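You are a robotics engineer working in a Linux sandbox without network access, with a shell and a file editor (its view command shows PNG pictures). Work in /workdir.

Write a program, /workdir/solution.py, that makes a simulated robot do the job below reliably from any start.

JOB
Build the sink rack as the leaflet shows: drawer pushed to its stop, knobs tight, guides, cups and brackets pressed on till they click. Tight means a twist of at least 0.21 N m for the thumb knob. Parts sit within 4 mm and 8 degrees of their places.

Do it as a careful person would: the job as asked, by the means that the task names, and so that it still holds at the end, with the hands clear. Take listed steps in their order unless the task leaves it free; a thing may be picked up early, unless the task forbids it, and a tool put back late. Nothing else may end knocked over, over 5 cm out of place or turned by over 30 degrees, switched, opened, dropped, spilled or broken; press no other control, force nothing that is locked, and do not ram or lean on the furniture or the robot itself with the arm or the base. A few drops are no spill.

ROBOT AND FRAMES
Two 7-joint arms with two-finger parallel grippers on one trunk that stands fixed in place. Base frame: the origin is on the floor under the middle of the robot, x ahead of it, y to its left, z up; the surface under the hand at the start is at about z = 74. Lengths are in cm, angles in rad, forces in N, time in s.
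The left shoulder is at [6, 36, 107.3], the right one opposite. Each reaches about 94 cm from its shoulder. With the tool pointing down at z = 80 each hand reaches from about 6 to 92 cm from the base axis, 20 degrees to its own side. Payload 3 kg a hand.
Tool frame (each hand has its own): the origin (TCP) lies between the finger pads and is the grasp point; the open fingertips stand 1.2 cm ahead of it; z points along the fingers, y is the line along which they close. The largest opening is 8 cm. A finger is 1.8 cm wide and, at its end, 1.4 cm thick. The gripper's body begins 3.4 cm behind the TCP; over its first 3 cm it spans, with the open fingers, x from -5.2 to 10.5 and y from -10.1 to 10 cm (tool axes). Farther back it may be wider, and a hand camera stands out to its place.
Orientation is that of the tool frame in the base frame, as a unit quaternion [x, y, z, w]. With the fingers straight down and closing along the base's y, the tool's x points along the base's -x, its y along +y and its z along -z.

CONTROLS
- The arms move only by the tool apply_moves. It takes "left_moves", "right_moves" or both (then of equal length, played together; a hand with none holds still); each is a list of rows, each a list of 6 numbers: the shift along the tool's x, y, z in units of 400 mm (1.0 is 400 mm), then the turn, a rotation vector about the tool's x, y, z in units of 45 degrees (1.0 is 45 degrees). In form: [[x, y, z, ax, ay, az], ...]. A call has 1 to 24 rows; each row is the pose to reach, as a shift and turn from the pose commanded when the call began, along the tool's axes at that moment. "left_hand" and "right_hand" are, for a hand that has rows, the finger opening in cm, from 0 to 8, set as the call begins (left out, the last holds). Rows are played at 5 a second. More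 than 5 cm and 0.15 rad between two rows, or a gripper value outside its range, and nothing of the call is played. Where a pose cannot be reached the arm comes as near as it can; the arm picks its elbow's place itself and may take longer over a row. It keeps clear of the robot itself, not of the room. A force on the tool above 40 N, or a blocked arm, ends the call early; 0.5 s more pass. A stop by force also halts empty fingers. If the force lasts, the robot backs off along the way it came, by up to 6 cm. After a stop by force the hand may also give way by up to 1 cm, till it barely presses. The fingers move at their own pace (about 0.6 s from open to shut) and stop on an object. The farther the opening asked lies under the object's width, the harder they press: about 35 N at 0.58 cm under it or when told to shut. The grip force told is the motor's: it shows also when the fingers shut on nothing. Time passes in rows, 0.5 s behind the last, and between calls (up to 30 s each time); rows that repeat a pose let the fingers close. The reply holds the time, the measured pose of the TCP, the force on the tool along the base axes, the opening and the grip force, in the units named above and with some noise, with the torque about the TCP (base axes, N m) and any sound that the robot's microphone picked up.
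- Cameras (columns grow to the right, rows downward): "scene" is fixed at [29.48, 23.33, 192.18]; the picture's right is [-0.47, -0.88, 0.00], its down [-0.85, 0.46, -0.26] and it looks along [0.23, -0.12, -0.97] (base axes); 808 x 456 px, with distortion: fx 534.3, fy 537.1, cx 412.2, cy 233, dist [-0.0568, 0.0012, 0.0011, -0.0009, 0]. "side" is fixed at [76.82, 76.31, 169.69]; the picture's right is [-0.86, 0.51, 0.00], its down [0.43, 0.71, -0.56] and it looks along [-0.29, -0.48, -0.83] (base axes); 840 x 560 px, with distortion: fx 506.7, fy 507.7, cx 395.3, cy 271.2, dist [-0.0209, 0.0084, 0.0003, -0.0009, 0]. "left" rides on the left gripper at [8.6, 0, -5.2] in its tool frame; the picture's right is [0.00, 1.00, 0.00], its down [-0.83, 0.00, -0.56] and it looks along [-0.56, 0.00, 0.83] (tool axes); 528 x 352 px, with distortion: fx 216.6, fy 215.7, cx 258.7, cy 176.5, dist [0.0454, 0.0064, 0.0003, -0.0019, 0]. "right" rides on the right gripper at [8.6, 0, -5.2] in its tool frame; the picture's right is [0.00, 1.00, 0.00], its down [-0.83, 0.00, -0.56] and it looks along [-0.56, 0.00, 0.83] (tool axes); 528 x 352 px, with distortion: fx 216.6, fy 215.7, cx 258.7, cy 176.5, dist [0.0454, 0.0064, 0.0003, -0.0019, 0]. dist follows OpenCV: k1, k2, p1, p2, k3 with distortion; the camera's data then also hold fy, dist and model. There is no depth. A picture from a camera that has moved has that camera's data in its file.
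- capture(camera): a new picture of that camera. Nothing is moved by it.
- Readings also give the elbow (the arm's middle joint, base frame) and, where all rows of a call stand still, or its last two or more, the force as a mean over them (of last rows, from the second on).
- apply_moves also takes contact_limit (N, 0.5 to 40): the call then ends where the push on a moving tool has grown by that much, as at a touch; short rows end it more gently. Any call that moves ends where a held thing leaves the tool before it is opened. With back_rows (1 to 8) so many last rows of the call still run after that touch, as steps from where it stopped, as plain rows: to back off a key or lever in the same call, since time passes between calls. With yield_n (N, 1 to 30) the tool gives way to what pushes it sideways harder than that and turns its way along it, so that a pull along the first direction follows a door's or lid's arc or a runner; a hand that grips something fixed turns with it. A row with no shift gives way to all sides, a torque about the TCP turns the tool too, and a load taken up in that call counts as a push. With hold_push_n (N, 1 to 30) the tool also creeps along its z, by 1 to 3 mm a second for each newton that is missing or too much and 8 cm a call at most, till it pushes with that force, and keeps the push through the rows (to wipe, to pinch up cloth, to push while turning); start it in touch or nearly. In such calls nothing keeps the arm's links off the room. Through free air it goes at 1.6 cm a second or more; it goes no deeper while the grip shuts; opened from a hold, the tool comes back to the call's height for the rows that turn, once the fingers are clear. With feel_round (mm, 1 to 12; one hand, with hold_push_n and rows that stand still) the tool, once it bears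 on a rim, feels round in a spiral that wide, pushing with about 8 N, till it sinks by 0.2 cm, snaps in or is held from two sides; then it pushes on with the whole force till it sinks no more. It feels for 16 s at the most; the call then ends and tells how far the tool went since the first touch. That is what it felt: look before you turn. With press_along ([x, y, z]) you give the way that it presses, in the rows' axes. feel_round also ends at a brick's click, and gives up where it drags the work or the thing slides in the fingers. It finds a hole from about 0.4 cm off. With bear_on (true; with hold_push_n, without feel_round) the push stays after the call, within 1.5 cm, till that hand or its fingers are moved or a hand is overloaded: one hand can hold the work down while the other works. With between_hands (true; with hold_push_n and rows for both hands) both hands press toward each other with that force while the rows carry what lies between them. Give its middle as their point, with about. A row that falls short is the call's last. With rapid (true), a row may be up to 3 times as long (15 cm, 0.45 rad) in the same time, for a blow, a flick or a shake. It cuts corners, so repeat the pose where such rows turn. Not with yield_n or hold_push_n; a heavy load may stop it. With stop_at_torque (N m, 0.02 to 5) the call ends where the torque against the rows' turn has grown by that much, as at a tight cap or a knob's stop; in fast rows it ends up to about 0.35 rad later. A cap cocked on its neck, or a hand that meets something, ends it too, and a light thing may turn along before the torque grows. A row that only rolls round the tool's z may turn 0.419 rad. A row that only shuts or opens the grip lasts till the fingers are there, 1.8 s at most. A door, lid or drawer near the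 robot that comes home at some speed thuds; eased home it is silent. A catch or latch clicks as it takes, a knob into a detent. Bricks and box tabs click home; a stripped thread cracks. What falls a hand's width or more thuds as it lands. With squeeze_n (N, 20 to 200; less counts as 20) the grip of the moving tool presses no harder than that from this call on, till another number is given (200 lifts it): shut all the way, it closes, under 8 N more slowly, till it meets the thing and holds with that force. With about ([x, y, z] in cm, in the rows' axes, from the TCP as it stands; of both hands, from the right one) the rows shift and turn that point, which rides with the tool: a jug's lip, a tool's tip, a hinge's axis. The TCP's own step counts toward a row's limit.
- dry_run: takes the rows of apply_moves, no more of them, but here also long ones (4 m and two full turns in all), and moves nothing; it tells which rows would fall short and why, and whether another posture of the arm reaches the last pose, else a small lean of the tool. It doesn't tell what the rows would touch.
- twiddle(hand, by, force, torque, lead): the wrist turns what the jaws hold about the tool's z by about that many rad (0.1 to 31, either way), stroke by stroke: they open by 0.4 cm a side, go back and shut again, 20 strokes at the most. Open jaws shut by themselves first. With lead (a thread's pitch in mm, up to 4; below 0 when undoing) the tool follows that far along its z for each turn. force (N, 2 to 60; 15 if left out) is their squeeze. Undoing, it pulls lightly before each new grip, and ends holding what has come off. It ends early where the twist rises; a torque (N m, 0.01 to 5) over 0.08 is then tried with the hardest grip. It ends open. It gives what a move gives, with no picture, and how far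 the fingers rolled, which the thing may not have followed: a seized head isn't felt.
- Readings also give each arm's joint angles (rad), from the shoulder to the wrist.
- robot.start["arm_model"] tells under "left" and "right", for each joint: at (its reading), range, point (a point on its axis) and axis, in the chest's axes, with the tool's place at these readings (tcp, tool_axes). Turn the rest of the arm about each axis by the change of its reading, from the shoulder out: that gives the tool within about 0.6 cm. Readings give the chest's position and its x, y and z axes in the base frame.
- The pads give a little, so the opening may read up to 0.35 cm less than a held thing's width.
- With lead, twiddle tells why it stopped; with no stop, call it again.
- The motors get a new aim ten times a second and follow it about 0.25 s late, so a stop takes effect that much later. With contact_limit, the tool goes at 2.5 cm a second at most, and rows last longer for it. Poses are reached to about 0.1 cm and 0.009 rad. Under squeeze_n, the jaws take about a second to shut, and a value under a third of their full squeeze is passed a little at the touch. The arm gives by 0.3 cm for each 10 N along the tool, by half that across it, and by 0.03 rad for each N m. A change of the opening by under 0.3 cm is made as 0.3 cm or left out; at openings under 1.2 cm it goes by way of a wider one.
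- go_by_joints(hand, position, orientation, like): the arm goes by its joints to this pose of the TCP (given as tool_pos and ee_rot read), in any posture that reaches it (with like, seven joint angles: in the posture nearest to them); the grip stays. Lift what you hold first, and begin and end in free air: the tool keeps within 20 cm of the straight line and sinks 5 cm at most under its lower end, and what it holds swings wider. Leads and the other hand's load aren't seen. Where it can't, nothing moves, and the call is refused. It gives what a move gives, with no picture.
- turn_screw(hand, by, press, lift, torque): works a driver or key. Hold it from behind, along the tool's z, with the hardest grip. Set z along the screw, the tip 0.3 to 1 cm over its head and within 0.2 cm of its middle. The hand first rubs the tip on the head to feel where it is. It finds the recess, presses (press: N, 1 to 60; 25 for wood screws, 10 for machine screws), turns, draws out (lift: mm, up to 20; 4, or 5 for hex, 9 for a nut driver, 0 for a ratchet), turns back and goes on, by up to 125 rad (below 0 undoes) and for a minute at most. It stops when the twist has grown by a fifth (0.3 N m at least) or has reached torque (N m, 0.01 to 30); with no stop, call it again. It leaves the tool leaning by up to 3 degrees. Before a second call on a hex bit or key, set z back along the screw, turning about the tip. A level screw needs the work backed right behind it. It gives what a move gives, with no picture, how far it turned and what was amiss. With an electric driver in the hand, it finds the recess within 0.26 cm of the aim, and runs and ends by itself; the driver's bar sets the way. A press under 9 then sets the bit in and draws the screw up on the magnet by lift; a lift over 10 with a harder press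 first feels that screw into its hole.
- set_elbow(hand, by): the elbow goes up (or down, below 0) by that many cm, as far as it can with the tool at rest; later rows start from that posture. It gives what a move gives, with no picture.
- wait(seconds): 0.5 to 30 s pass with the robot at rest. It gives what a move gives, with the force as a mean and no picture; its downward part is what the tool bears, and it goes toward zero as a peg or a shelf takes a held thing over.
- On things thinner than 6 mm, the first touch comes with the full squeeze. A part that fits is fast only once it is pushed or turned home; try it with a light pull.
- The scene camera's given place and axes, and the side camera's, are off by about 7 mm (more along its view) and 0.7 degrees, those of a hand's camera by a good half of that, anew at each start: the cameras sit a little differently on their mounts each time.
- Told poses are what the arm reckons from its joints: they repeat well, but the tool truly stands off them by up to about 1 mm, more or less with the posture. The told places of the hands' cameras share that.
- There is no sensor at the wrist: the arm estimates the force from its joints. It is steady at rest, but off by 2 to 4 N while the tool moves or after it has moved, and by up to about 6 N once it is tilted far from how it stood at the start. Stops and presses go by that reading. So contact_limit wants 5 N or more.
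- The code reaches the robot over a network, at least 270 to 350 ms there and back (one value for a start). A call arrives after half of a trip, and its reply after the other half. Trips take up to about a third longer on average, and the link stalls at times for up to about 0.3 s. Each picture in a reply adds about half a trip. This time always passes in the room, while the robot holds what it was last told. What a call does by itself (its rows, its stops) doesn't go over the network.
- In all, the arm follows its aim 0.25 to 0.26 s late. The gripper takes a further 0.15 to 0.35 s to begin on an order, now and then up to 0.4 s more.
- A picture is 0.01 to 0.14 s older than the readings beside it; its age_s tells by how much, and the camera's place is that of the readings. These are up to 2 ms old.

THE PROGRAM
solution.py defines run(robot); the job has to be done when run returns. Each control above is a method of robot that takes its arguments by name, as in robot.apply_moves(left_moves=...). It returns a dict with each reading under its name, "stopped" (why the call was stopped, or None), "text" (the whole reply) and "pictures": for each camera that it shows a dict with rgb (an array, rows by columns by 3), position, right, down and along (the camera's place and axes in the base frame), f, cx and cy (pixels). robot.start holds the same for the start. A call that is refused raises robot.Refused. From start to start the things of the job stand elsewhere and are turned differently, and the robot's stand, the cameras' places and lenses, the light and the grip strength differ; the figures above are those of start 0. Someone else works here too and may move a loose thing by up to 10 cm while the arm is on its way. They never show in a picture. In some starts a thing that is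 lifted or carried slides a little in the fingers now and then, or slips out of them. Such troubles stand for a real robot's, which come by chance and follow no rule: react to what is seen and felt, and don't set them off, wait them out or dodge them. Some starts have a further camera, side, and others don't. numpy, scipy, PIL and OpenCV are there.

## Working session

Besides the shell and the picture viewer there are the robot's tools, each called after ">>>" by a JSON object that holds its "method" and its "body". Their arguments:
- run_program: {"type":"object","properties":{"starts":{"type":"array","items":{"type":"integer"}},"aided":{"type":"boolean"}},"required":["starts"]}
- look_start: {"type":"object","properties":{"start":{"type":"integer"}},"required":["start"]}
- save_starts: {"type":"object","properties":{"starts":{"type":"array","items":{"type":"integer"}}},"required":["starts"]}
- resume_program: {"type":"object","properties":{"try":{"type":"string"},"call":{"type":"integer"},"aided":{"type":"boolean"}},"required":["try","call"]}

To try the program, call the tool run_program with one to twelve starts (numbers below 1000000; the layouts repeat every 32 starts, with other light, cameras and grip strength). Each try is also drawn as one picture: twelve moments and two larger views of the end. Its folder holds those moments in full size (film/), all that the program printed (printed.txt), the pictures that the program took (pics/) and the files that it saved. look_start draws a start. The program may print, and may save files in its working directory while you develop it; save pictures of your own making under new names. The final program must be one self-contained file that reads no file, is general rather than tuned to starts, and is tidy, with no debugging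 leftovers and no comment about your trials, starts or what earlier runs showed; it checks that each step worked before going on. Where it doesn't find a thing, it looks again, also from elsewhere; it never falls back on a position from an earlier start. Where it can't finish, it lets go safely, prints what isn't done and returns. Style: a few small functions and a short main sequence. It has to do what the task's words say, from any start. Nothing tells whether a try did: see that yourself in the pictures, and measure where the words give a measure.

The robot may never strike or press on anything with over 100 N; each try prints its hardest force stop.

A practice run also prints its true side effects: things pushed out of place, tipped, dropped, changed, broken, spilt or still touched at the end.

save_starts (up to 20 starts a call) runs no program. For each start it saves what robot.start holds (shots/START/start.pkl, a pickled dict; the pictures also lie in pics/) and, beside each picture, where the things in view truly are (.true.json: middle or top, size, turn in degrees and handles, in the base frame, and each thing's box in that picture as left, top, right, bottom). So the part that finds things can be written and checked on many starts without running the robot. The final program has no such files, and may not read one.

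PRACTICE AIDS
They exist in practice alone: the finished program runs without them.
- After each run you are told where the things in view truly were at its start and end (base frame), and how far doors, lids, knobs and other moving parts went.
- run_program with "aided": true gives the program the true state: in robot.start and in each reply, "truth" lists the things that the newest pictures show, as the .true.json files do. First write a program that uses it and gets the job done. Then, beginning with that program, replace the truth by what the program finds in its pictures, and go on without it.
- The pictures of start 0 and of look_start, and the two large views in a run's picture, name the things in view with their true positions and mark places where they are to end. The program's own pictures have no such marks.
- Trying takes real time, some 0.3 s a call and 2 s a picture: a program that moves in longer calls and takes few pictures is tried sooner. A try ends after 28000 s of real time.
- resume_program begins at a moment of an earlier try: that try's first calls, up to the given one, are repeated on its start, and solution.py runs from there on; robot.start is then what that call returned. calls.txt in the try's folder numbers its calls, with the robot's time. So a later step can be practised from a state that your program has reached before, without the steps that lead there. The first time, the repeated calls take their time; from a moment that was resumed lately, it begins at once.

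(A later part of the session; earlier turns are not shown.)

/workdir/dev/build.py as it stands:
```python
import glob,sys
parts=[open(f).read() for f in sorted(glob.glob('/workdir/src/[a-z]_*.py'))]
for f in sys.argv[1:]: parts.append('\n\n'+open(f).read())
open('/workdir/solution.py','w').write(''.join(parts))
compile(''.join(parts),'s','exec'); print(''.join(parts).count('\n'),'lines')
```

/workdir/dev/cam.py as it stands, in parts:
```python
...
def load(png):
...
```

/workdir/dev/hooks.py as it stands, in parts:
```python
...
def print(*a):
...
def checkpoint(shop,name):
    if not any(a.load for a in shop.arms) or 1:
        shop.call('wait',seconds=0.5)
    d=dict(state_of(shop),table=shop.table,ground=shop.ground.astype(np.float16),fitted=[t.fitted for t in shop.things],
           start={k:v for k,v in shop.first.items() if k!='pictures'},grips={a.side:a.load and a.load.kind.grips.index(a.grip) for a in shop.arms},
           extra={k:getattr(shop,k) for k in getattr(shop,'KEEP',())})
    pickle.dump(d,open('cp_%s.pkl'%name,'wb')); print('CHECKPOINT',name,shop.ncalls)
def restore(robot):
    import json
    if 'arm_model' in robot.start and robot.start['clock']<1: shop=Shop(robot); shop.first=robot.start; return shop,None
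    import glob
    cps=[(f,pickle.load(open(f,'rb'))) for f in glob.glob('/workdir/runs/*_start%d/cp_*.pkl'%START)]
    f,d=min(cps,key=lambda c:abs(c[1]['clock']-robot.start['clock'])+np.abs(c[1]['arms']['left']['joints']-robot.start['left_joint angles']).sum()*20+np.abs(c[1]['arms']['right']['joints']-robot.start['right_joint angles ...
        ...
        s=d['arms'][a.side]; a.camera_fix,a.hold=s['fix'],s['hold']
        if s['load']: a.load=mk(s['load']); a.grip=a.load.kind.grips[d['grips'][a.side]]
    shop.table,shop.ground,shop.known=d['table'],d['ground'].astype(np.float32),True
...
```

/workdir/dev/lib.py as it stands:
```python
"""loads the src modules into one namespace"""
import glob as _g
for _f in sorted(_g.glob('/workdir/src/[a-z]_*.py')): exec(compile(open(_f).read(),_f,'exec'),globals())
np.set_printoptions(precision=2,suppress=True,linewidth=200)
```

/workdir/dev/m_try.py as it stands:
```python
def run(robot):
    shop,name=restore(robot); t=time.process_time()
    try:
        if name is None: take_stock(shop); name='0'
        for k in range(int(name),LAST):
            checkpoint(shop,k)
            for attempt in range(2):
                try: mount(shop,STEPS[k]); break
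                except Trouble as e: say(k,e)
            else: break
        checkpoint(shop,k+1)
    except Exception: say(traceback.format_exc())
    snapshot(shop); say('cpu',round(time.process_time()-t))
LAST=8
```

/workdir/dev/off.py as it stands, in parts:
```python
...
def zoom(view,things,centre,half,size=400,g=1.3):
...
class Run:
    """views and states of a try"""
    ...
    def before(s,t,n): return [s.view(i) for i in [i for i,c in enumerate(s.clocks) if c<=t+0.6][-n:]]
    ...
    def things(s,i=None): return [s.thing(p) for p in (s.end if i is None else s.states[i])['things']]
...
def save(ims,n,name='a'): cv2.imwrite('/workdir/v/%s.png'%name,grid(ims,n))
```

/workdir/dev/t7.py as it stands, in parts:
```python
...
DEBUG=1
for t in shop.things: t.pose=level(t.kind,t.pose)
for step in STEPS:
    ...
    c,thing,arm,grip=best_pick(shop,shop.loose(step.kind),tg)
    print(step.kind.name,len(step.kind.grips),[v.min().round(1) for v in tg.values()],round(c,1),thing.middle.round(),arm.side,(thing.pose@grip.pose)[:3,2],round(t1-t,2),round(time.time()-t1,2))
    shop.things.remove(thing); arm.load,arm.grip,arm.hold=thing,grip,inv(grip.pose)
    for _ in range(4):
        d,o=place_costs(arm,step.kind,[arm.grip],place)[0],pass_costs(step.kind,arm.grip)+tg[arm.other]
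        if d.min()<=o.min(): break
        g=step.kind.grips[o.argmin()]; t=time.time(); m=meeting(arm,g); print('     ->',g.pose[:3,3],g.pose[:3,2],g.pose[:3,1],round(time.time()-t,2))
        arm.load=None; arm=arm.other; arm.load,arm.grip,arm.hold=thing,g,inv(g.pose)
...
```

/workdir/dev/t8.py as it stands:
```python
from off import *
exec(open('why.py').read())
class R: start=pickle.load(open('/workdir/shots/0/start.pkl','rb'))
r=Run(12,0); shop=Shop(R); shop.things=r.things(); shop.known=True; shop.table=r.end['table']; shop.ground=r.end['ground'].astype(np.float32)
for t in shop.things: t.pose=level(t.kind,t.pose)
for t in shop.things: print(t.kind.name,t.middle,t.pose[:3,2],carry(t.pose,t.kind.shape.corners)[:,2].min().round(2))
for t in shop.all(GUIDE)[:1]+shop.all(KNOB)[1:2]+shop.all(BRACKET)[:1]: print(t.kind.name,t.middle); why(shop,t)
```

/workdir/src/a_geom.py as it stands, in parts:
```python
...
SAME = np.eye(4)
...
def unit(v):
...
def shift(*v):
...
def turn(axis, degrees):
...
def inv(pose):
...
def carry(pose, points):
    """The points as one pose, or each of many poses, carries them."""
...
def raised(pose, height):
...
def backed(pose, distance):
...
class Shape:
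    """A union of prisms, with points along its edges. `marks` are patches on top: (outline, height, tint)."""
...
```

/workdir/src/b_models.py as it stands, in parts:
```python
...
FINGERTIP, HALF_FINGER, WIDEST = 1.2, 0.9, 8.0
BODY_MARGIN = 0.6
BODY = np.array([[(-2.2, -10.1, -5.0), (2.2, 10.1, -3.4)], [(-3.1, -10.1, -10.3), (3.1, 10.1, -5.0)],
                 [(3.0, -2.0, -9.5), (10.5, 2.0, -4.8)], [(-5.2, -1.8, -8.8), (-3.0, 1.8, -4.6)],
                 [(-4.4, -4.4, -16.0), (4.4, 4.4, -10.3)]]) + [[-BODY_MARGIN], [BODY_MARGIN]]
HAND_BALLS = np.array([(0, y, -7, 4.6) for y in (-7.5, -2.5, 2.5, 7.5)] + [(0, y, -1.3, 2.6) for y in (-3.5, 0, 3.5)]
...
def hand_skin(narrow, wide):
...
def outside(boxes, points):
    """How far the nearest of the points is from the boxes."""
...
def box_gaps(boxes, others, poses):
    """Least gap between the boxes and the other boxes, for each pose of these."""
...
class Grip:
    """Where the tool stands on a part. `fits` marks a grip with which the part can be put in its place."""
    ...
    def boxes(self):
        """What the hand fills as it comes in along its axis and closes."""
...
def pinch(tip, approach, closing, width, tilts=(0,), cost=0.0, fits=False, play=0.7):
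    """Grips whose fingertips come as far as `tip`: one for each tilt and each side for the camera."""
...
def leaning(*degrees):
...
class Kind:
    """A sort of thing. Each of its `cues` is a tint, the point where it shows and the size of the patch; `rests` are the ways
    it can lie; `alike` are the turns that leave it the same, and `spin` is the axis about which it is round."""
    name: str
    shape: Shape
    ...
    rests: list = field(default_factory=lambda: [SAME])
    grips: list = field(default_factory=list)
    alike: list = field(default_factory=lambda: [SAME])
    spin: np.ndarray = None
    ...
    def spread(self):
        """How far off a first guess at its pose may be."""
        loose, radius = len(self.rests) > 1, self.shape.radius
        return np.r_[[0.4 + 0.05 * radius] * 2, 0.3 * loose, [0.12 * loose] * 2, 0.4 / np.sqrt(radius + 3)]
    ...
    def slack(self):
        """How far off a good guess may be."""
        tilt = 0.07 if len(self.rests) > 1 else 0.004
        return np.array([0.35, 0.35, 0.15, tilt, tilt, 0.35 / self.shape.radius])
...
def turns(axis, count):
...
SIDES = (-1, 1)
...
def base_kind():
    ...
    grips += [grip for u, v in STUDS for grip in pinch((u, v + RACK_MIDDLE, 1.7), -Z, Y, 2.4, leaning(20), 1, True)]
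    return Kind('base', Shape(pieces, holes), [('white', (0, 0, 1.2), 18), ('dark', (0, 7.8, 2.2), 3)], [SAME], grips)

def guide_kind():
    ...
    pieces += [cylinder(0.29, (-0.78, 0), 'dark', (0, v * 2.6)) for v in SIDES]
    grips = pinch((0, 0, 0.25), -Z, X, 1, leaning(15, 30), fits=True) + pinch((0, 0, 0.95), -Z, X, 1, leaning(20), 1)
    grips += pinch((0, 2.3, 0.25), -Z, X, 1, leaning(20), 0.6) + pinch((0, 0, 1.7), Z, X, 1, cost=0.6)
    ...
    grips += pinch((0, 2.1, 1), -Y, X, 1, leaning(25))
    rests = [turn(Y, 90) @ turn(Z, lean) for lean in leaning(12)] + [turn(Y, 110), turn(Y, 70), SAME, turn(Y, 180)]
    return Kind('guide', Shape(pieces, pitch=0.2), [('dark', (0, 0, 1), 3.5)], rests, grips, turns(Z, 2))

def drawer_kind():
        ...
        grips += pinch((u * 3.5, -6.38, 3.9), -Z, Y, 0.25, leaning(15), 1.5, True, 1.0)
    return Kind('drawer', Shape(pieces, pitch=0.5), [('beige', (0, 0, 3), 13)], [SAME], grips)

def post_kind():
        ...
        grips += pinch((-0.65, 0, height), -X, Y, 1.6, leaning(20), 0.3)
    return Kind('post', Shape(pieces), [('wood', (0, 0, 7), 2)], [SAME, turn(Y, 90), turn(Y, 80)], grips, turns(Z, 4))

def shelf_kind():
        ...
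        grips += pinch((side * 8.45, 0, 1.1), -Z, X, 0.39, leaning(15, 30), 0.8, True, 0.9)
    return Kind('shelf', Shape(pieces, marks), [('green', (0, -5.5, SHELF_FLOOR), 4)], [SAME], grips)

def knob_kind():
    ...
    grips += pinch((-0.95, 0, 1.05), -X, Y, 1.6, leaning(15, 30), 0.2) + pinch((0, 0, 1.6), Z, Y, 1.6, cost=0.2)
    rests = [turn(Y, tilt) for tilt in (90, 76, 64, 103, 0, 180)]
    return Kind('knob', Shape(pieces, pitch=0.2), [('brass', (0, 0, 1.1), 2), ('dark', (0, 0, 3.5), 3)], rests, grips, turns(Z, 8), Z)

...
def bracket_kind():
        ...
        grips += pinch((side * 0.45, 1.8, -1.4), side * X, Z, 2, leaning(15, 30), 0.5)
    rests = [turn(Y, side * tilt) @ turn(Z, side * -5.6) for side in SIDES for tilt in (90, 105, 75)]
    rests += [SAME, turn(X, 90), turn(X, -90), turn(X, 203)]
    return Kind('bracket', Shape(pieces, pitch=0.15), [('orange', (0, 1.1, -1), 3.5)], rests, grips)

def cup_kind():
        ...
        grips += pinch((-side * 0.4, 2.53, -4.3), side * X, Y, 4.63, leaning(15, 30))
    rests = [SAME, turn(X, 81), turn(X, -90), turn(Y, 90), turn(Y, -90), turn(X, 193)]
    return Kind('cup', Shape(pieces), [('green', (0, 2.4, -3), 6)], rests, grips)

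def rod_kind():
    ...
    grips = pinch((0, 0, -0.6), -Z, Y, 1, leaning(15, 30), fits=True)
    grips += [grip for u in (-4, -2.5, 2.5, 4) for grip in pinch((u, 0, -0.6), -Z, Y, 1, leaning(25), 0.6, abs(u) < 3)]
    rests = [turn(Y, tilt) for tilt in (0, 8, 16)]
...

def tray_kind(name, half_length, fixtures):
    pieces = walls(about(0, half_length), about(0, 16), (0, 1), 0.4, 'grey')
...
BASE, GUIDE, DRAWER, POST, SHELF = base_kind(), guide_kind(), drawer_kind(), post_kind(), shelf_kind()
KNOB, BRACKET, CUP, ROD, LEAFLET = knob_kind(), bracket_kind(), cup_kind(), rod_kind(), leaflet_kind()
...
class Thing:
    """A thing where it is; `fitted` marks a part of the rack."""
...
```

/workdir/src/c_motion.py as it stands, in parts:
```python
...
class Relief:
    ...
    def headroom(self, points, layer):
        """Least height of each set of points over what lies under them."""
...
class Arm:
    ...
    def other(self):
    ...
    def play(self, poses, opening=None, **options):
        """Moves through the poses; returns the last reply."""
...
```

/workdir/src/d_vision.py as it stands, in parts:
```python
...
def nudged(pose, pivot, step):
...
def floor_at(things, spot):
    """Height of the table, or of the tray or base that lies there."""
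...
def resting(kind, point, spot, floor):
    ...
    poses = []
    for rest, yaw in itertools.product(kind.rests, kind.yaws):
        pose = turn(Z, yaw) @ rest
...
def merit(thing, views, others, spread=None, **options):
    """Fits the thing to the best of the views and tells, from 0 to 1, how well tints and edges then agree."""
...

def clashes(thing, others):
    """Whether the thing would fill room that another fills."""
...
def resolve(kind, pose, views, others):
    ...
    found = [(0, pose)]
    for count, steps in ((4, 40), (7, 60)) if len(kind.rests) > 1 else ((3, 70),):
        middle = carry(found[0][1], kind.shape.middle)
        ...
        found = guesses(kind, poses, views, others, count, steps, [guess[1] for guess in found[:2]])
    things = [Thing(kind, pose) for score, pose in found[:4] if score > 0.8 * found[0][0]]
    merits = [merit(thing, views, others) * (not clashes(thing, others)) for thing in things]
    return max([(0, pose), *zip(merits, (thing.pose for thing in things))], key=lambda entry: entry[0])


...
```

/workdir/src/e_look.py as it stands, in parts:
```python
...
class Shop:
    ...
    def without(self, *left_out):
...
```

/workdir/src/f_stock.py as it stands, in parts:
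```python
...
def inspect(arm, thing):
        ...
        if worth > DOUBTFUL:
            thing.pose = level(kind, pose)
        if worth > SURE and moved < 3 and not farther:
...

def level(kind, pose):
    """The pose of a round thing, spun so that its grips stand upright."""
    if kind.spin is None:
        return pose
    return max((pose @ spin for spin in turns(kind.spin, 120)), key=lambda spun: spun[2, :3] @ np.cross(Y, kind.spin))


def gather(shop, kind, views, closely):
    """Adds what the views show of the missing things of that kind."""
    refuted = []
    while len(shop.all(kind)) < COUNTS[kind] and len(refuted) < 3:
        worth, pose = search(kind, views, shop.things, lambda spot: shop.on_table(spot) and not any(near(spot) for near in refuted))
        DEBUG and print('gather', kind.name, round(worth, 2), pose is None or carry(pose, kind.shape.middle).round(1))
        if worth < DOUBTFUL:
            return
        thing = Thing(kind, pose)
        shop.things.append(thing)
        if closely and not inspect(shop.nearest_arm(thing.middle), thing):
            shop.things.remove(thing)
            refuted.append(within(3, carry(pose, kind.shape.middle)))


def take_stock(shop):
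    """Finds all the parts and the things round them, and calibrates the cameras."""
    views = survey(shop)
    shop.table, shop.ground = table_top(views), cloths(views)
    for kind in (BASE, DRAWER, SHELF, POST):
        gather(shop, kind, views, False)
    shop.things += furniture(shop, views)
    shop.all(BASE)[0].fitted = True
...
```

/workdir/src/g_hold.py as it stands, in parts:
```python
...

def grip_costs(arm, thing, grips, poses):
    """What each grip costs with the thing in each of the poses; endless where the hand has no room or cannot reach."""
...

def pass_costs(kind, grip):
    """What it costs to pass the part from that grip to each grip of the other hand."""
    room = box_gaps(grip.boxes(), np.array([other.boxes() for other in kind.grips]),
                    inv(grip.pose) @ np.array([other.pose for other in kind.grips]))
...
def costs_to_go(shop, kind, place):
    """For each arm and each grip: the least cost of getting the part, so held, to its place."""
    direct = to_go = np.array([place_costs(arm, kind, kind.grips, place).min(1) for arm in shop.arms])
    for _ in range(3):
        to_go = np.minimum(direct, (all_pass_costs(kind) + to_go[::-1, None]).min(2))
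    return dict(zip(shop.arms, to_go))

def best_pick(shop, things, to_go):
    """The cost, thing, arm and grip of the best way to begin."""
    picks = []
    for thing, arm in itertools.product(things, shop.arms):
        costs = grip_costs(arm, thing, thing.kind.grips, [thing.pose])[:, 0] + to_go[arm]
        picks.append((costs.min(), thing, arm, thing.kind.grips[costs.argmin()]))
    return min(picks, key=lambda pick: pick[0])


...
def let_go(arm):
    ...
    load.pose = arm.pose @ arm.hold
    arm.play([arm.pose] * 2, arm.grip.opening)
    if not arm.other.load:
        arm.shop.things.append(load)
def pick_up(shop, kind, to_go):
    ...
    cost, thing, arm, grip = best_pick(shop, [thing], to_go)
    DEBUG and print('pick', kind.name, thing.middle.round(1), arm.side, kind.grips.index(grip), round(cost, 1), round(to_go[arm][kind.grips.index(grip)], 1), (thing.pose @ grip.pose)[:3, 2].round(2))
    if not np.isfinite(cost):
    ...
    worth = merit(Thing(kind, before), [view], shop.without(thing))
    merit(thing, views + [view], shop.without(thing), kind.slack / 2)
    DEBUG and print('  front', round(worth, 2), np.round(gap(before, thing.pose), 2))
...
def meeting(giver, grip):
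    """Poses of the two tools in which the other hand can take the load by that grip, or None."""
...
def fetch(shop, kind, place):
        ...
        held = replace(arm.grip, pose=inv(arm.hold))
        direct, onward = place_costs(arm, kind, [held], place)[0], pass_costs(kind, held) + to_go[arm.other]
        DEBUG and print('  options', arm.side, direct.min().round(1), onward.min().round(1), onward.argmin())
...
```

```bash
cd /workdir; cat > dev/ed.py <<'E'
def sub(f,a,b,n=1):
    f='/workdir/src/'+f if '/' not in f else f
    s=open(f).read(); assert a in s,(f,a); open(f,'w').write(s.replace(a,b,n))
def cut(f,a,b,new):
    """replace from marker a up to (not including) marker b"""
    f='/workdir/src/'+f if '/' not in f else f
    s=open(f).read(); i=s.index(a); j=s.index(b,i+1) if b else len(s); open(f,'w').write(s[:i]+new+s[j:])
E
cd dev; python - <<'E'
from ed import *
sub('b_models.py','''`rests` are the ways
    it can lie; `alike` are the turns that leave it the same, and `spin` is the axis about which it is round."""''','''`rests` are the ways
    it can lie flat and `leans` some ways it can lean; `alike` are the turns that leave it the same, and `spin` is the axis
    about which it is round."""''')
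sub('b_models.py','''    grips: list = field(default_factory=list)
''','''    leans: list = field(default_factory=list)
    grips: list = field(default_factory=list)
''')
sub('b_models.py','''loose, radius = len(self.rests) > 1, self.shape.radius''','''loose, radius = bool(self.leans), self.shape.radius''')
sub('b_models.py','0.07 if len(self.rests) > 1 else','0.07 if self.leans else')
sub('b_models.py','''('dark', (0, 7.8, 2.2), 3)], [SAME], grips)''','''('dark', (0, 7.8, 2.2), 3)], grips=grips)''')
sub('b_models.py','''    rests = [turn(Y, 90) @ turn(Z, lean) for lean in leaning(12)] + [turn(Y, 110), turn(Y, 70), SAME, turn(Y, 180)]
    return Kind('guide', Shape(pieces, pitch=0.2), [('dark', (0, 0, 1), 3.5)], rests, grips, turns(Z, 2))''','''    rests = [turn(Y, 90), SAME, turn(Y, 180)]
    leans = [turn(Y, 90) @ turn(Z, side * 12) for side in SIDES] + [turn(Y, 110), turn(Y, 70)]
    return Kind('guide', Shape(pieces, pitch=0.2), [('dark', (0, 0, 1), 3.5)], rests, leans, grips, turns(Z, 2))''')
sub('b_models.py','''13)], [SAME], grips)''','''13)], grips=grips)''')
sub('b_models.py','''[SAME, turn(Y, 90), turn(Y, 80)], grips''','''[SAME, turn(Y, 90)], [turn(Y, 80)], grips''')
sub('b_models.py','''4)], [SAME], grips)''','''4)], grips=grips)''')
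sub('b_models.py','''    rests = [turn(Y, tilt) for tilt in (90, 76, 64, 103, 0, 180)]
    return Kind('knob', Shape(pieces, pitch=0.2), [('brass', (0, 0, 1.1), 2), ('dark', (0, 0, 3.5), 3)], rests, grips, turns(Z, 8), Z)''','''    rests, leans = ([turn(Y, tilt) for tilt in tilts] for tilts in ((90, 0, 180), (76, 64, 103)))
    cues = [('brass', (0, 0, 1.1), 2), ('dark', (0, 0, 3.5), 3)]
    return Kind('knob', Shape(pieces, pitch=0.2), cues, rests, leans, grips, turns(Z, 8), Z)''')
sub('b_models.py','''    rests = [turn(Y, side * tilt) @ turn(Z, side * -5.6) for side in SIDES for tilt in (90, 105, 75)]
    rests += [SAME, turn(X, 90), turn(X, -90), turn(X, 203)]
    return Kind('bracket', Shape(pieces, pitch=0.15), [('orange', (0, 1.1, -1), 3.5)], rests, grips)''','''    rests, leans = ([turn(Y, side * tilt) @ turn(Z, side * -5.6) for side in SIDES for tilt in tilts] for tilts in ((90,), (105, 75)))
    rests += [SAME, turn(X, 90), turn(X, -90), turn(X, 203)]
    return Kind('bracket', Shape(pieces, pitch=0.15), [('orange', (0, 1.1, -1), 3.5)], rests, leans, grips)''')
sub('b_models.py','''    rests = [SAME, turn(X, 81), turn(X, -90), turn(Y, 90), turn(Y, -90), turn(X, 193)]
    return Kind('cup', Shape(pieces), [('green', (0, 2.4, -3), 6)], rests, grips)''','''    rests = [SAME, turn(X, 81), turn(X, -90), turn(Y, 90), turn(Y, -90)]
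    return Kind('cup', Shape(pieces), [('green', (0, 2.4, -3), 6)], rests, [turn(X, 193)], grips)''')
cut('b_models.py','''    grips += [grip for u in (-4, -2.5''','''def tray_kind''','''    grips += [grip for side in SIDES for grip in pinch((side * 2.8, 0, -0.6), -Z, Y, 1, leaning(25), 0.6, True)]
    return Kind('rod', Shape(pieces), [('brass', (0, 0, 0), 3.5)], [SAME], [turn(Y, 8), turn(Y, 16)], grips,
                [a @ b for a in turns(X, 12) for b in turns(Z, 2)], X, range(0, 360, 10))


''')
sub('d_vision.py','itertools.product(kind.rests, kind.yaws)','itertools.product(kind.rests + kind.leans, kind.yaws)')
sub('d_vision.py','if len(kind.rests) > 1 else ((3, 70),)','if kind.leans else ((3, 70),)')
sub('d_vision.py','''    things = [Thing(kind, pose) for score, pose in found[:4] if score > 0.8 * found[0][0]]
    merits = [merit(thing, views, others) * (not clashes(thing, others)) for thing in things]
    return max([(0, pose), *zip(merits, (thing.pose for thing in things))], key=lambda entry: entry[0])
''','''    things = [Thing(kind, pose) for score, pose in found[:4] if score > 0.8 * found[0][0]]
    merits = [settle(thing, views, others) * (not clashes(thing, others)) for thing in things]
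    return max([(0, pose), *zip(merits, (thing.pose for thing in things))], key=lambda entry: entry[0])
''')
sub('d_vision.py','''def clashes(thing, others):''','''def level(kind, pose):
    """The pose of a round thing, spun so that its grips stand upright."""
    if kind.spin is None:
        return pose
    return max((pose @ spin for spin in turns(kind.spin, 120)), key=lambda spun: spun[2, :3] @ np.cross(Y, kind.spin))


def laid_flat(thing, others):
    """The thing in the nearest pose in which it rests flat on what is under it, and by how many degrees that tilts it."""
    kind, pose = thing.kind, level(thing.kind, thing.pose)
    up = max((pose[:3, :3] @ (rest @ inv(same))[2, :3] for rest in kind.rests for same in kind.alike), key=lambda up: up[2])
    tilt = np.arccos(min(up[2], 1))
    pose = nudged(pose, thing.middle, np.r_[0, 0, 0, unit(np.cross(up, Z)) * tilt])
    return Thing(kind, raised(pose, floor_at(others, thing.middle) - carry(pose, kind.shape.corners)[:, 2].min())), np.degrees(tilt)


def settle(thing, views, others):
    """Like `merit`, but takes the thing to lie flat unless the views speak against that."""
    worth = merit(thing, views, others)
    flat, tilt = laid_flat(thing, others)
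    flat_worth = merit(flat, views, others, thing.kind.slack * (1, 1, 0.3, 0, 0, 1)) if tilt < 25 else 0
    if flat_worth > 0.9 * worth and not clashes(flat, others):
        thing.pose = flat.pose
        return max(worth, flat_worth)
    thing.pose = level(thing.kind, thing.pose)
    return 0.95 * worth


def clashes(thing, others):''')
cut('f_stock.py','def level(','def gather','')
sub('f_stock.py','thing.pose = level(kind, pose)','thing.pose = pose')
cut('g_hold.py','def grip_costs','def pass_costs','''def loosely(grip):
    """The grip as it is for letting go."""
    return replace(grip, play=max(0.3, (1.4 - grip.width) / 2))


def fitted_in(grip, pose, relief, points, give):
    """The grip, if need be narrower or by up to `give` shallower, so that the hand has room round a thing in that pose."""
    for trial, extra in ((grip, 0), (replace(grip, play=min(grip.play, 0.4)), 1.2)):
        tool = pose @ trial.pose
        back = max(0, 0.1 - relief.headroom(carry(tool, hand_skin(trial.width, trial.opening)), relief.top)) / -tool[2, 2]
        room = back <= give and outside(trial.boxes(), carry(inv(backed(tool, back)), points))
        if room > 0.12 and (extra or room > 0.3):
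            cost = trial.cost + extra + 4 * back + 4 * max(0, 0.7 - room) + 1 + tool[2, 2]
            return replace(trial, pose=backed(trial.pose, back), cost=cost)
    return replace(grip, cost=np.inf)


def weigh_grips(arms, thing, grips, poses, give):
    """Each grip as it suits the thing in the pose beside it, and its cost for each arm; endless where there is no way."""
    shop, relief = arms[0].shop, arms[0].shop.relief(thing)
    points = np.vstack([carry(other.pose, other.kind.shape.points) for other in shop.without(thing)])
    points = points[np.argsort(np.linalg.norm(points - thing.middle, axis=1))[:2500]]
    tools = np.array([pose @ grip.pose for grip, pose in zip(grips, poses)])
    costs, upright = np.full((len(arms), len(grips)), np.inf), tools[:, 2, 2] < -0.6
    for arm, row in zip(arms, costs) if upright.any() else ():
        row[upright] = np.maximum(*(arm.costs(backed(tools[upright], way), relief)[0] for way in (0, 6)))
    grips = [fitted_in(grip, pose, relief, points, give) if reached else grip
             for grip, pose, reached in zip(grips, poses, np.isfinite(costs).any(0))]
    return grips, costs + [grip.cost for grip in grips]


def place_costs(arms, kind, grips, place):
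    """For each arm, grip and like pose of the part: what it costs to fit the part so."""
    costs, fits = np.full((len(arms), len(grips), len(kind.alike)), np.inf), [grip.fits for grip in grips]
    if any(fits):
        pairs = itertools.product(map(loosely, itertools.compress(grips, fits)), place @ np.array(kind.alike))
        costs[:, fits] = weigh_grips(arms, Thing(kind, place), *zip(*pairs), 0.02)[1].reshape(len(arms), sum(fits), -1)
    return costs


''')
sub('g_hold.py','np.array([place_costs(arm, kind, kind.grips, place).min(1) for arm in shop.arms])','place_costs(shop.arms, kind, kind.grips, place).min(2)')
sub('g_hold.py','return dict(zip(shop.arms, to_go))','return to_go')
cut('g_hold.py','    picks = []','    return min(picks','''    picks = []
    for thing in things:
        grips, costs = weigh_grips(shop.arms, thing, thing.kind.grips, itertools.repeat(thing.pose), 0.45)
        side, k = np.unravel_index((costs + to_go).argmin(), costs.shape)
        picks.append((costs[side, k] + to_go[side, k], thing, shop.arms[side], grips[k]))
''')
sub('g_hold.py','itertools.repeat(thing.pose)','[thing.pose] * to_go.shape[1]')
sub('g_hold.py',''', arm.side, kind.grips.index(grip), round(cost, 1), round(to_go[arm][kind.grips.index(grip)], 1), (thing''',''', arm.side, grip.pose[:3, 3].round(1), grip.play, round(cost, 1), round(grip.cost, 1), (thing''')
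sub('g_hold.py','place_costs(arm, kind, [held], place)[0], pass_costs(kind, held) + to_go[arm.other]','place_costs([arm], kind, [held], place)[0, 0], pass_costs(kind, held) + to_go[shop.arms.index(arm.other)]')
sub('g_hold.py','arm.play([arm.pose] * 2, arm.grip.opening)\n    if not','arm.play([arm.pose] * 2, loosely(arm.grip).opening)\n    if not')
sub('g_hold.py','box_gaps(grip.boxes(),','box_gaps(loosely(grip).boxes(),')
sub('g_hold.py','    merit(thing, views + [view], shop.without(thing), kind.slack / 2)','    merit(thing, views + [view], shop.without(thing), kind.slack * (0.5, 0.5, 0.3, 0.1, 0.1, 0.5))')
sub('/workdir/dev/hooks.py','a.load and a.load.kind.grips.index(a.grip)','a.load and vars(a.grip)')
sub('/workdir/dev/hooks.py',"a.load.kind.grips[d['grips'][a.side]]","Grip(**d['grips'][a.side])")
sub('/workdir/dev/t7.py',"for t in shop.things: t.pose=level(t.kind,t.pose)","shop.things.pop()\nfor t in shop.things:\n    if t.kind.cues:\n        f,a=laid_flat(t,shop.without(t)); t.pose=f.pose if a<9 or t.kind is GUIDE else level(t.kind,t.pose)\nshop.things.append(Thing(GUIDE,shift(63,-34,74.5)@turn(Z,34)@turn(Y,90)))")
sub('/workdir/dev/t7.py',"[v.min().round(1) for v in tg.values()]","tg.min(1)")
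sub('/workdir/dev/t7.py',"place_costs(arm,step.kind,[arm.grip],place)[0],pass_costs(step.kind,arm.grip)+tg[arm.other]","place_costs([arm],step.kind,[arm.grip],place)[0,0],pass_costs(step.kind,arm.grip)+tg[shop.arms.index(arm.other)]")
sub('/workdir/dev/t7.py',"t=time.time(); m=meeting(arm,g)","t=time.time(); m=meeting(arm,g) if 0 else 0")
E
python t7.py
```

```text
guide 102 [0.03 0.42] 6.0 [ 38. -32.  75.] left [ 0. -0. -1.] 0.32 0.15
     -> [-0.  -3.3  1. ] [0. 1. 0.] [-1.  0.  0.] 0.0
     -> [0.   0.   1.45] [ 0.  0. -1.] [1. 0. 0.] 0.0
guide 102 [inf inf] inf [ 64. -34.  75.] left [-0.83 -0.56 -0.  ] 0.06 0.07
drawer 40 [0.   0.25] 0.6 [64. -9. 77.] right [ 0. -0. -1.] 0.13 0.09
post 68 [0.   0.96] 0.0 [50. 51. 81.] left [ 0. -0. -1.] 0.26 0.22
post 68 [0. 0.] 0.0 [50. 58. 81.] left [ 0.  0. -1.] 0.16 0.16
post 68 [0. 0.] 0.0 [50. 45. 81.] left [-0.  0. -1.] 0.17 0.12
post 68 [0. 0.] 0.0 [50. 39. 81.] left [-0.  0. -1.] 0.15 0.05
shelf 36 [0. 0.] 0.1 [62. 48. 76.] left [-0. -0. -1.] 0.12 0.1
knob 128 [0. 3.] 7.2 [62. 65. 75.] left [-0.  0. -1.] 0.54 0.25
     -> [0.  0.  0.4] [0. 0. 1.] [0. 1. 0.] 0.0
     -> [0.  0.  3.5] [ 0.  0. -1.] [0. 1. 0.] 0.0
knob 128 [0. 0.] 6.2 [46. 59. 76.] left [ 0. -0. -1.] 0.08 0.2
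     -> [0.  0.  3.5] [ 0.  0. -1.] [0. 1. 0.] 0.0
knob 128 [0.   0.02] 10.8 [43. 55. 76.] left [ 0.  0. -1.] 0.07 0.14
     -> [0.  0.  0.4] [0. 0. 1.] [0. 1. 0.] 0.0
     -> [0.  0.  3.5] [ 0.  0. -1.] [0. 1. 0.] 0.0
knob 128 [0. 0.] inf [39. 39. 76.] left [ 0.88 -0.45  0.18] 0.08 0.06
bracket 82 [1.4 1.4] 12.8 [ 73. -29.  75.] right [-0.15 -0.49 -0.86] 0.2 0.11
     -> [0.   0.   1.29] [-0.5   0.   -0.87] [ 0. -1. -0.] 0.0
bracket 82 [1.4 1.4] inf [49. -3. 75.] left [ 0.76 -0.65 -0.  ] 0.04 0.04
     -> [ 0.    2.1  -1.95] [0. 0. 1.] [1. 0. 0.] 0.0
     -> [0. 0. 1.] [ 0.  0. -1.] [ 0. -1.  0.] 0.0
cup 66 [1.4  1.82] 5.1 [ 50. -10.  77.] right [ 0.16  0.   -0.99] 0.15 0.07
     -> [0.  0.  0.6] [ 0.  0. -1.] [0. 1. 0.] 0.0
cup 66 [1.4 1.4] inf [73.  8. 76.] left [ 0.1   0.98 -0.16] 0.04 0.03
rod 240 [1.03 0.44] 4.4 [ 42. -13.  75.] right [-0. -0. -1.] 2.8 0.08
```

```bash
cd /workdir/dev; python - <<'E'
from ed import *
sub('b_models.py','''BODY_MARGIN = 0.6
''','')
sub('b_models.py','+ [[-BODY_MARGIN], [BODY_MARGIN]]','+ [(-0.5, -0.5, -0.5), (0.5, 0.5, 0.2)]')
sub('b_models.py','pinch((0, 0, 0.95), -Z, X, 1, leaning(20), 1)','pinch((0, 0, 1.1), -Z, X, 1, leaning(20), 1, True)')
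E
cat > why.py <<'E'
def why(shop,thing,grips=None,arms=None):
    relief=shop.relief(thing); grips=grips or thing.kind.grips
    pts=[(o,carry(o.pose,o.kind.shape.points)) for o in shop.without(thing)]
    for k,g in enumerate(grips):
        tool=thing.pose@g.pose
        if tool[2,2]>-0.6: continue
        g=replace(g,play=0.4)
        over=relief.headroom(carry(tool,hand_skin(g.width,g.opening)),relief.top)
        room,o=min(((outside(g.boxes(),carry(inv(tool),p)),o.kind.name) for o,p in pts))
        if over>-1: print(k,g.pose[:3,3],tool[:3,2],'w',g.width,'over %.2f room %.2f'%(over,room),o,[a.costs(np.array([tool,backed(tool,6)]),relief)[0].max().round(1).item() for a in shop.arms])
E
sed -i 's/^for t in shop.things: print.*$//; s/^for t in shop.all(GUIDE).*/for t in shop.all(CUP)[1:]+shop.all(KNOB)[1:2]+shop.all(BRACKET)[:1]: print(t.kind.name,t.middle); why(shop,t)/' t8.py; sed -i 's/^for t in shop.things: t.pose=level.*/&\nshop.things=shop.without(*shop.all(DRAWER),*shop.all(POST),*shop.all(GUIDE))/' t8.py;  python t8.py; python t7.py | head -8
python - <<'E'
from off import *
r=Run(12,0); T=r.things()
ims=[]
for t0,k,i in((148,CUP,1),(167,BRACKET,0),(219,KNOB,1)):
    t=[x for x in T if x.kind is k][i]
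    for v in r.before(t0,2): ims.append(zoom(v,T,t.middle,9,450))
save(ims[0::2]+ims[1::2],3)
E
```

```text
cup [73.21  8.02 76.52]
28 [ 0.    3.63 -4.3 ] [-0.01 -0.16 -0.99] w 5.6 over 0.51 room 1.11 leaflet [0.0, inf]
29 [ 0.    3.63 -4.3 ] [-0.01 -0.16 -0.99] w 5.6 over 0.51 room 1.11 leaflet [0.1, inf]
30 [ 0.    3.82 -4.3 ] [ 0.02  0.1  -0.99] w 5.6 over 1.51 room 1.11 leaflet [0.0, inf]
31 [ 0.    3.82 -4.3 ] [ 0.02  0.1  -0.99] w 5.6 over 1.51 room 1.11 leaflet [0.8, inf]
32 [ 0.    3.92 -4.3 ] [ 0.04  0.35 -0.94] w 5.6 over 1.90 room 1.11 leaflet [0.0, 1.2]
33 [ 0.    3.92 -4.3 ] [ 0.04  0.35 -0.94] w 5.6 over 1.90 room 1.11 leaflet [inf, 0.0]
34 [ 0.    3.82 -4.3 ] [-0.03 -0.41 -0.91] w 5.6 over -0.28 room 1.11 leaflet [0.0, inf]
35 [ 0.    3.82 -4.3 ] [-0.03 -0.41 -0.91] w 5.6 over -0.28 room 1.11 leaflet [0.1, inf]
knob [38.72 38.55 75.84]
8 [0.25 0.   3.1 ] [ 0.16 -0.1  -0.98] w 2.8 over -0.27 room -0.23 tray [inf, inf]
16 [0.25 0.   3.1 ] [ 0.16 -0.1  -0.98] w 2.8 over -0.27 room -0.23 tray [2.4, inf]
24 [0.44 0.   3.1 ] [-0.08  0.02 -1.  ] w 2.8 over -0.22 room -0.10 tray [1.8, inf]
32 [0.44 0.   3.1 ] [-0.08  0.02 -1.  ] w 2.8 over -0.22 room -0.10 tray [inf, inf]
40 [0.54 0.   3.1 ] [-0.3   0.14 -0.94] w 2.8 over -0.29 room 0.18 tray [0.3, inf]
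48 [0.54 0.   3.1 ] [-0.3   0.14 -0.94] w 2.8 over -0.29 room 0.18 tray [0.9, inf]
56 [0.44 0.   3.1 ] [ 0.38 -0.21 -0.9 ] w 2.8 over 0.09 room 0.06 tray [inf, inf]
64 [0.44 0.   3.1 ] [ 0.38 -0.21 -0.9 ] w 2.8 over 0.09 room 0.06 tray [2.3, inf]
80 [0.54 0.   3.1 ] [ 0.57 -0.31 -0.76] w 2.8 over 0.03 room 0.15 tray [inf, inf]
88 [0.25 0.   1.05] [ 0.16 -0.1  -0.98] w 1.6 over -0.10 room -0.07 tray [inf, inf]
96 [0.25 0.   1.05] [ 0.16 -0.1  -0.98] w 1.6 over -0.10 room -0.07 tray [2.2, inf]
104 [0.44 0.   1.05] [-0.08  0.02 -1.  ] w 1.6 over 0.21 room 0.20 tray [1.3, inf]
112 [0.44 0.   1.05] [-0.08  0.02 -1.  ] w 1.6 over 0.21 room 0.20 tray [inf, inf]
bracket [49.12 -3.47 75.18]
56 [-0.75  0.    0.8 ] [ 0.07  0.07 -1.  ] w 1.1 over -0.25 room -0.19 cup [0.0, 0.2]
57 [-0.75  0.    0.8 ] [ 0.07  0.07 -1.  ] w 1.1 over -0.25 room -0.19 cup [0.0, 0.2]
58 [-0.94  0.    0.8 ] [ 0.26 -0.1  -0.96] w 1.1 over 0.04 room 0.10 tray [1.2, 0.2]
59 [-0.94  0.    0.8 ] [ 0.26 -0.1  -0.96] w 1.1 over 0.04 room 0.10 tray [1.2, 1.0]
60 [-0.94  0.    0.8 ] [-0.13  0.24 -0.96] w 1.1 over -0.97 room -0.70 cup [0.0, 0.1]
61 [-0.94  0.    0.8 ] [-0.13  0.24 -0.96] w 1.1 over -0.97 room -0.70 cup [0.0, 0.1]
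78 [-1.04  1.8  -1.4 ] [-0.27 -0.32 -0.91] w 2 over 0.38 room 0.31 cup [0.1, 0.0]
guide 102 [0.03 0.42] 6.0 [ 38. -32.  75.] left [ 0. -0. -1.] 0.34 0.15
     -> [-0.  -3.3  1. ] [0. 1. 0.] [-1.  0.  0.] 0.0
     -> [0.   0.   1.45] [ 0.  0. -1.] [1. 0. 0.] 0.0
guide 102 [2.15 2.15] 9.2 [ 64. -34.  75.] right [ 0. -0. -1.] 0.09 0.07
     -> [-0.  -3.3  1. ] [0. 1. 0.] [-1.  0.  0.] 0.0
     -> [0.  0.  2.3] [ 0.  0. -1.] [1. 0. 0.] 0.0
drawer 40 [0.   0.25] 0.6 [64. -9. 77.] right [ 0. -0. -1.] 0.13 0.09
post 68 [0.   0.96] 0.0 [50. 51. 81.] left [ 0. -0. -1.] 0.27 0.21
```

View /workdir/v/a.png

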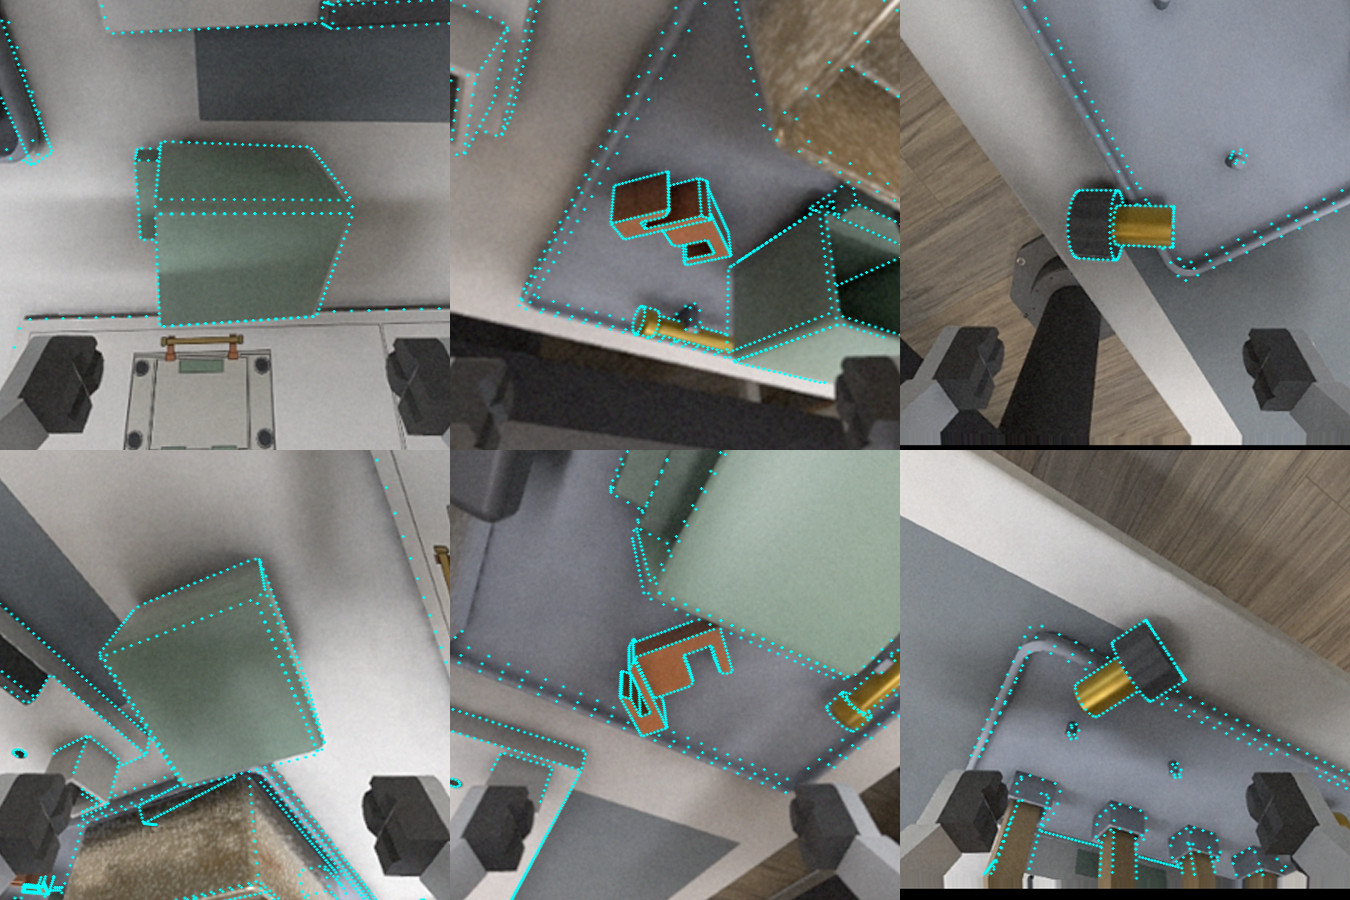

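```bash
cd /workdir; python dev/build.py dev/hooks.py dev/m_try.py
```

```text
1769 lines
```

>>> {"method": "run_program", "body": {"starts": [0,1,2,5]}}

```text
start 0: the program ran to its end; ended at 419 s after 185 calls; force stops 0; side effects: none; picture: runs/013_start0/film.png
truly, at the start (base frame, cm): rack base middle [57.7, 16.5, 75.9], turned -87.0 degrees; rack drawer middle [62.7, -9.0, 77.4], turned -90.0 degrees; rack post middle [50.3, 57.6, 81.4], turned -90.0 degrees; rack post middle [50.3, 51.2, 81.4], turned -90.0 degrees; rack post middle [50.3, 44.8, 81.4], turned -90.0 degrees; rack post middle [50.3, 38.4, 81.4], turned -90.0 degrees; rack shelf middle [62.3, 48.0, 76.0], turned -90.0 degrees; rag rod middle [42.2, -13.0, 75.7], turned -90.0 degrees; drawer guide middle [63.2, -34.2, 74.5], turned 34.0 degrees; drawer guide middle [38.5, -31.9, 74.5], turned 21.0 degrees; thumb knob middle [62.3, 65.5, 75.4], turned 144.0 degrees; thumb knob middle [46.0, 59.4, 75.9], turned -95.0 degrees; thumb knob middle [42.9, 54.7, 75.8], turned -156.0 degrees; thumb knob middle [38.7, 38.6, 75.8], turned 159.0 degrees; brush cup middle [73.3, 8.1, 76.4], turned -6.0 degrees; rail bracket middle [49.1, -3.5, 75.2], turned -130.0 degrees
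truly, at the end (base frame, cm): rack base middle [57.7, 16.5, 75.9], turned -87.0 degrees; rack drawer middle [62.7, -9.0, 77.4], turned -90.0 degrees; rack post middle [50.3, 57.6, 81.4], turned -90.0 degrees; rack post middle [50.3, 51.2, 81.4], turned -90.0 degrees; rack post middle [50.3, 44.8, 81.4], turned -90.0 degrees; rack post middle [50.3, 38.4, 81.4], turned -90.0 degrees; rack shelf middle [62.3, 48.0, 76.0], turned -90.0 degrees; rag rod middle [42.2, -13.0, 75.7], turned -90.0 degrees; drawer guide middle [63.2, -34.2, 74.5], turned 34.0 degrees; drawer guide middle [57.2, 25.4, 76.0], turned -87.0 degrees; thumb knob middle [62.3, 65.5, 75.4], turned 144.0 degrees; thumb knob middle [46.0, 59.4, 75.9], turned -95.0 degrees; thumb knob middle [42.9, 54.7, 75.8], turned -156.0 degrees; thumb knob middle [38.7, 38.6, 75.8], turned 159.0 degrees; brush cup middle [73.3, 8.1, 76.4], turned -6.0 degrees; rail bracket middle [49.1, -3.5, 75.2], turned -130.0 degrees
1 there is no way to take the guide
1 there is no way to take the guide
cpu 87

start 1: the program ran to its end; ended at 479 s after 180 calls; force stops 0; side effects: none; picture: runs/013_start1/film.png
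truly, at the start (base frame, cm): rack base middle [55.1, 2.6, 75.9], turned -95.0 degrees; rack drawer middle [57.7, -24.0, 77.4], turned -90.0 degrees; rack post middle [45.3, 42.6, 81.4], turned -90.0 degrees; rack post middle [45.3, 36.2, 81.4], turned -90.0 degrees; rack post middle [45.3, 29.8, 81.4], turned -90.0 degrees; rack post middle [45.3, 23.4, 81.4], turned -90.0 degrees; rack shelf middle [57.3, 33.0, 76.0], turned -90.0 degrees; rag rod middle [44.6, -36.0, 75.4], turned -88.0 degrees; drawer guide middle [70.0, -32.7, 74.5], turned -35.0 degrees; drawer guide middle [70.9, -23.0, 74.5], turned 157.0 degrees; thumb knob middle [31.5, 30.9, 75.4], turned 179.0 degrees; thumb knob middle [41.6, 55.9, 75.4], turned 79.0 degrees; thumb knob middle [42.3, 41.9, 75.8], turned -30.0 degrees; thumb knob middle [36.4, 4.2, 75.4], turned -33.0 degrees; brush cup middle [38.8, -9.7, 76.4], turned 150.0 degrees; rail bracket middle [51.6, -43.4, 74.8], turned 147.0 degrees
truly, at the end (base frame, cm): rack base middle [55.1, 2.6, 75.9], turned -95.0 degrees; rack drawer middle [57.7, -24.0, 77.4], turned -90.0 degrees; rack post middle [45.3, 42.6, 81.4], turned -90.0 degrees; rack post middle [45.3, 36.2, 81.4], turned -90.0 degrees; rack post middle [45.3, 29.8, 81.4], turned -90.0 degrees; rack post middle [45.3, 23.4, 81.4], turned -90.0 degrees; rack shelf middle [57.3, 33.0, 76.0], turned -90.0 degrees; drawer guide middle [70.0, -32.7, 74.5], turned -35.0 degrees; drawer guide middle [70.9, -23.0, 74.5], turned 157.0 degrees; thumb knob middle [31.5, 30.9, 75.4], turned 179.0 degrees; thumb knob middle [41.6, 55.9, 75.4], turned 79.0 degrees; thumb knob middle [42.3, 41.9, 75.8], turned -30.0 degrees; thumb knob middle [36.4, 4.2, 75.4], turned -33.0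 degrees; brush cup middle [38.8, -9.7, 76.4], turned 150.0 degrees; rail bracket middle [51.6, -43.4, 74.8], turned 147.0 degrees; brush cup middle [44.3, -18.6, 76.8], turned 107.0 degrees
0 there is no way to take the guide
0 there is no way to take the guide
cpu 121

start 2: the program ran to its end; ended at 356 s after 153 calls; force stops 0; side effects: none; picture: runs/013_start2/film.png
truly, at the start (base frame, cm): rack base middle [68.9, 5.5, 75.9], turned -85.0 degrees; rack drawer middle [72.7, -19.0, 77.4], turned -90.0 degrees; rack post middle [60.3, 47.6, 81.4], turned -90.0 degrees; rack post middle [60.3, 41.2, 81.4], turned -90.0 degrees; rack post middle [60.3, 34.8, 81.4], turned -90.0 degrees; rack post middle [60.3, 28.4, 81.4], turned -90.0 degrees; rack shelf middle [72.3, 38.0, 76.0], turned -90.0 degrees; rag rod middle [46.7, -14.1, 74.8], turned 87.0 degrees; drawer guide middle [58.6, -44.9, 74.5], turned 46.0 degrees; drawer guide middle [73.3, -44.9, 74.5], turned 110.0 degrees; thumb knob middle [64.8, 60.6, 75.4], turned 79.0 degrees; thumb knob middle [52.3, 46.8, 75.8], turned -177.0 degrees; thumb knob middle [84.2, 29.1, 75.4], turned 148.0 degrees; thumb knob middle [55.2, 8.5, 75.4], turned 144.0 degrees; brush cup middle [58.4, -13.6, 77.9], turned -90.0 degrees; rail bracket middle [44.9, -35.2, 74.8], turned -114.0 degrees
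truly, at the end (base frame, cm): rack base middle [68.9, 5.5, 75.9], turned -85.0 degrees; rack drawer middle [72.7, -19.0, 77.4], turned -90.0 degrees; rack post middle [60.3, 47.6, 81.4], turned -90.0 degrees; rack post middle [60.3, 41.2, 81.4], turned -90.0 degrees; rack post middle [60.3, 34.8, 81.4], turned -90.0 degrees; rack post middle [60.3, 28.4, 81.4], turned -90.0 degrees; rack shelf middle [72.3, 38.0, 76.0], turned -90.0 degrees; rag rod middle [46.7, -14.1, 74.8], turned 87.0 degrees; drawer guide middle [52.0, 0.8, 74.5], turned 113.0 degrees; drawer guide middle [73.3, -44.9, 74.5], turned 110.0 degrees; thumb knob middle [64.8, 60.6, 75.4], turned 79.0 degrees; thumb knob middle [52.3, 46.8, 75.8], turned -177.0 degrees; thumb knob middle [84.2, 29.1, 75.4], turned 148.0 degrees; thumb knob middle [55.2, 8.5, 75.4], turned 144.0 degrees; brush cup middle [58.4, -13.6, 77.9], turned -90.0 degrees; rail bracket middle [44.9, -35.2, 74.8], turned -114.0 degrees
0 the left arm was stopped: stopped in row 1 (left hand): the held thing left the tool; the commanded pose is now the measured one
0 the guide is not in the left hand
cpu 79

start 5: the program ran to its end; ended at 767 s after 380 calls; force stops 0; side effects: none; picture: runs/013_start5/film.png
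truly, at the start (base frame, cm): rack base middle [70.7, -4.1, 75.9], turned -83.0 degrees; rack drawer middle [77.7, -29.0, 77.4], turned -90.0 degrees; rack post middle [63.0, 35.7, 81.4], turned -90.0 degrees; rack post middle [62.9, 29.3, 81.4], turned -90.0 degrees; rack post middle [62.9, 22.9, 81.4], turned -90.0 degrees; rack post middle [62.9, 16.5, 81.4], turned -90.0 degrees; rack shelf middle [74.9, 26.1, 76.0], turned -90.0 degrees; rag rod middle [60.5, -39.4, 75.5], turned 65.0 degrees; drawer guide middle [81.2, -45.5, 75.8], turned -90.0 degrees; drawer guide middle [51.9, -37.5, 74.5], turned 179.0 degrees; thumb knob middle [71.3, 45.8, 75.4], turned 84.0 degrees; thumb knob middle [53.0, 28.4, 75.9], turned -25.0 degrees; thumb knob middle [59.8, 41.5, 75.4], turned 88.0 degrees; thumb knob middle [53.6, -2.7, 75.4], turned 152.0 degrees; brush cup middle [53.9, -12.8, 76.4], turned 29.0 degrees; rail bracket middle [52.6, -46.1, 74.8], turned -88.0 degrees
truly, at the end (base frame, cm): rack base middle [70.7, -4.1, 75.9], turned -82.0 degrees; rack drawer middle [70.9, -4.1, 78.4], turned -82.0 degrees; rack post middle [63.6, 6.1, 82.5], turned -82.0 degrees; rack post middle [74.5, 7.5, 82.5], turned -82.0 degrees; rack post middle [71.4, -15.1, 81.8], turned -82.0 degrees; rack post middle [77.8, -14.3, 82.5], turned -82.0 degrees; rack shelf middle [70.3, -4.2, 90.3], turned -82.0 degrees; rag rod middle [60.5, -39.4, 75.5], turned 65.0 degrees; drawer guide middle [69.4, 4.7, 76.0], turned -82.0 degrees; drawer guide middle [71.8, -13.0, 76.0], turned 98.0 degrees; thumb knob middle [71.3, 45.8, 75.4], turned 84.0 degrees; thumb knob middle [53.0, 28.4, 75.9], turned -21.0 degrees; thumb knob middle [59.8, 41.5, 75.4], turned 88.0 degrees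; thumb knob middle [53.6, -2.7, 75.4], turned 152.0 degrees; brush cup middle [53.9, -12.8, 76.4], turned 29.0 degrees; rail bracket middle [52.6, -46.1, 74.8], turned -88.0 degrees
cpu 101
```

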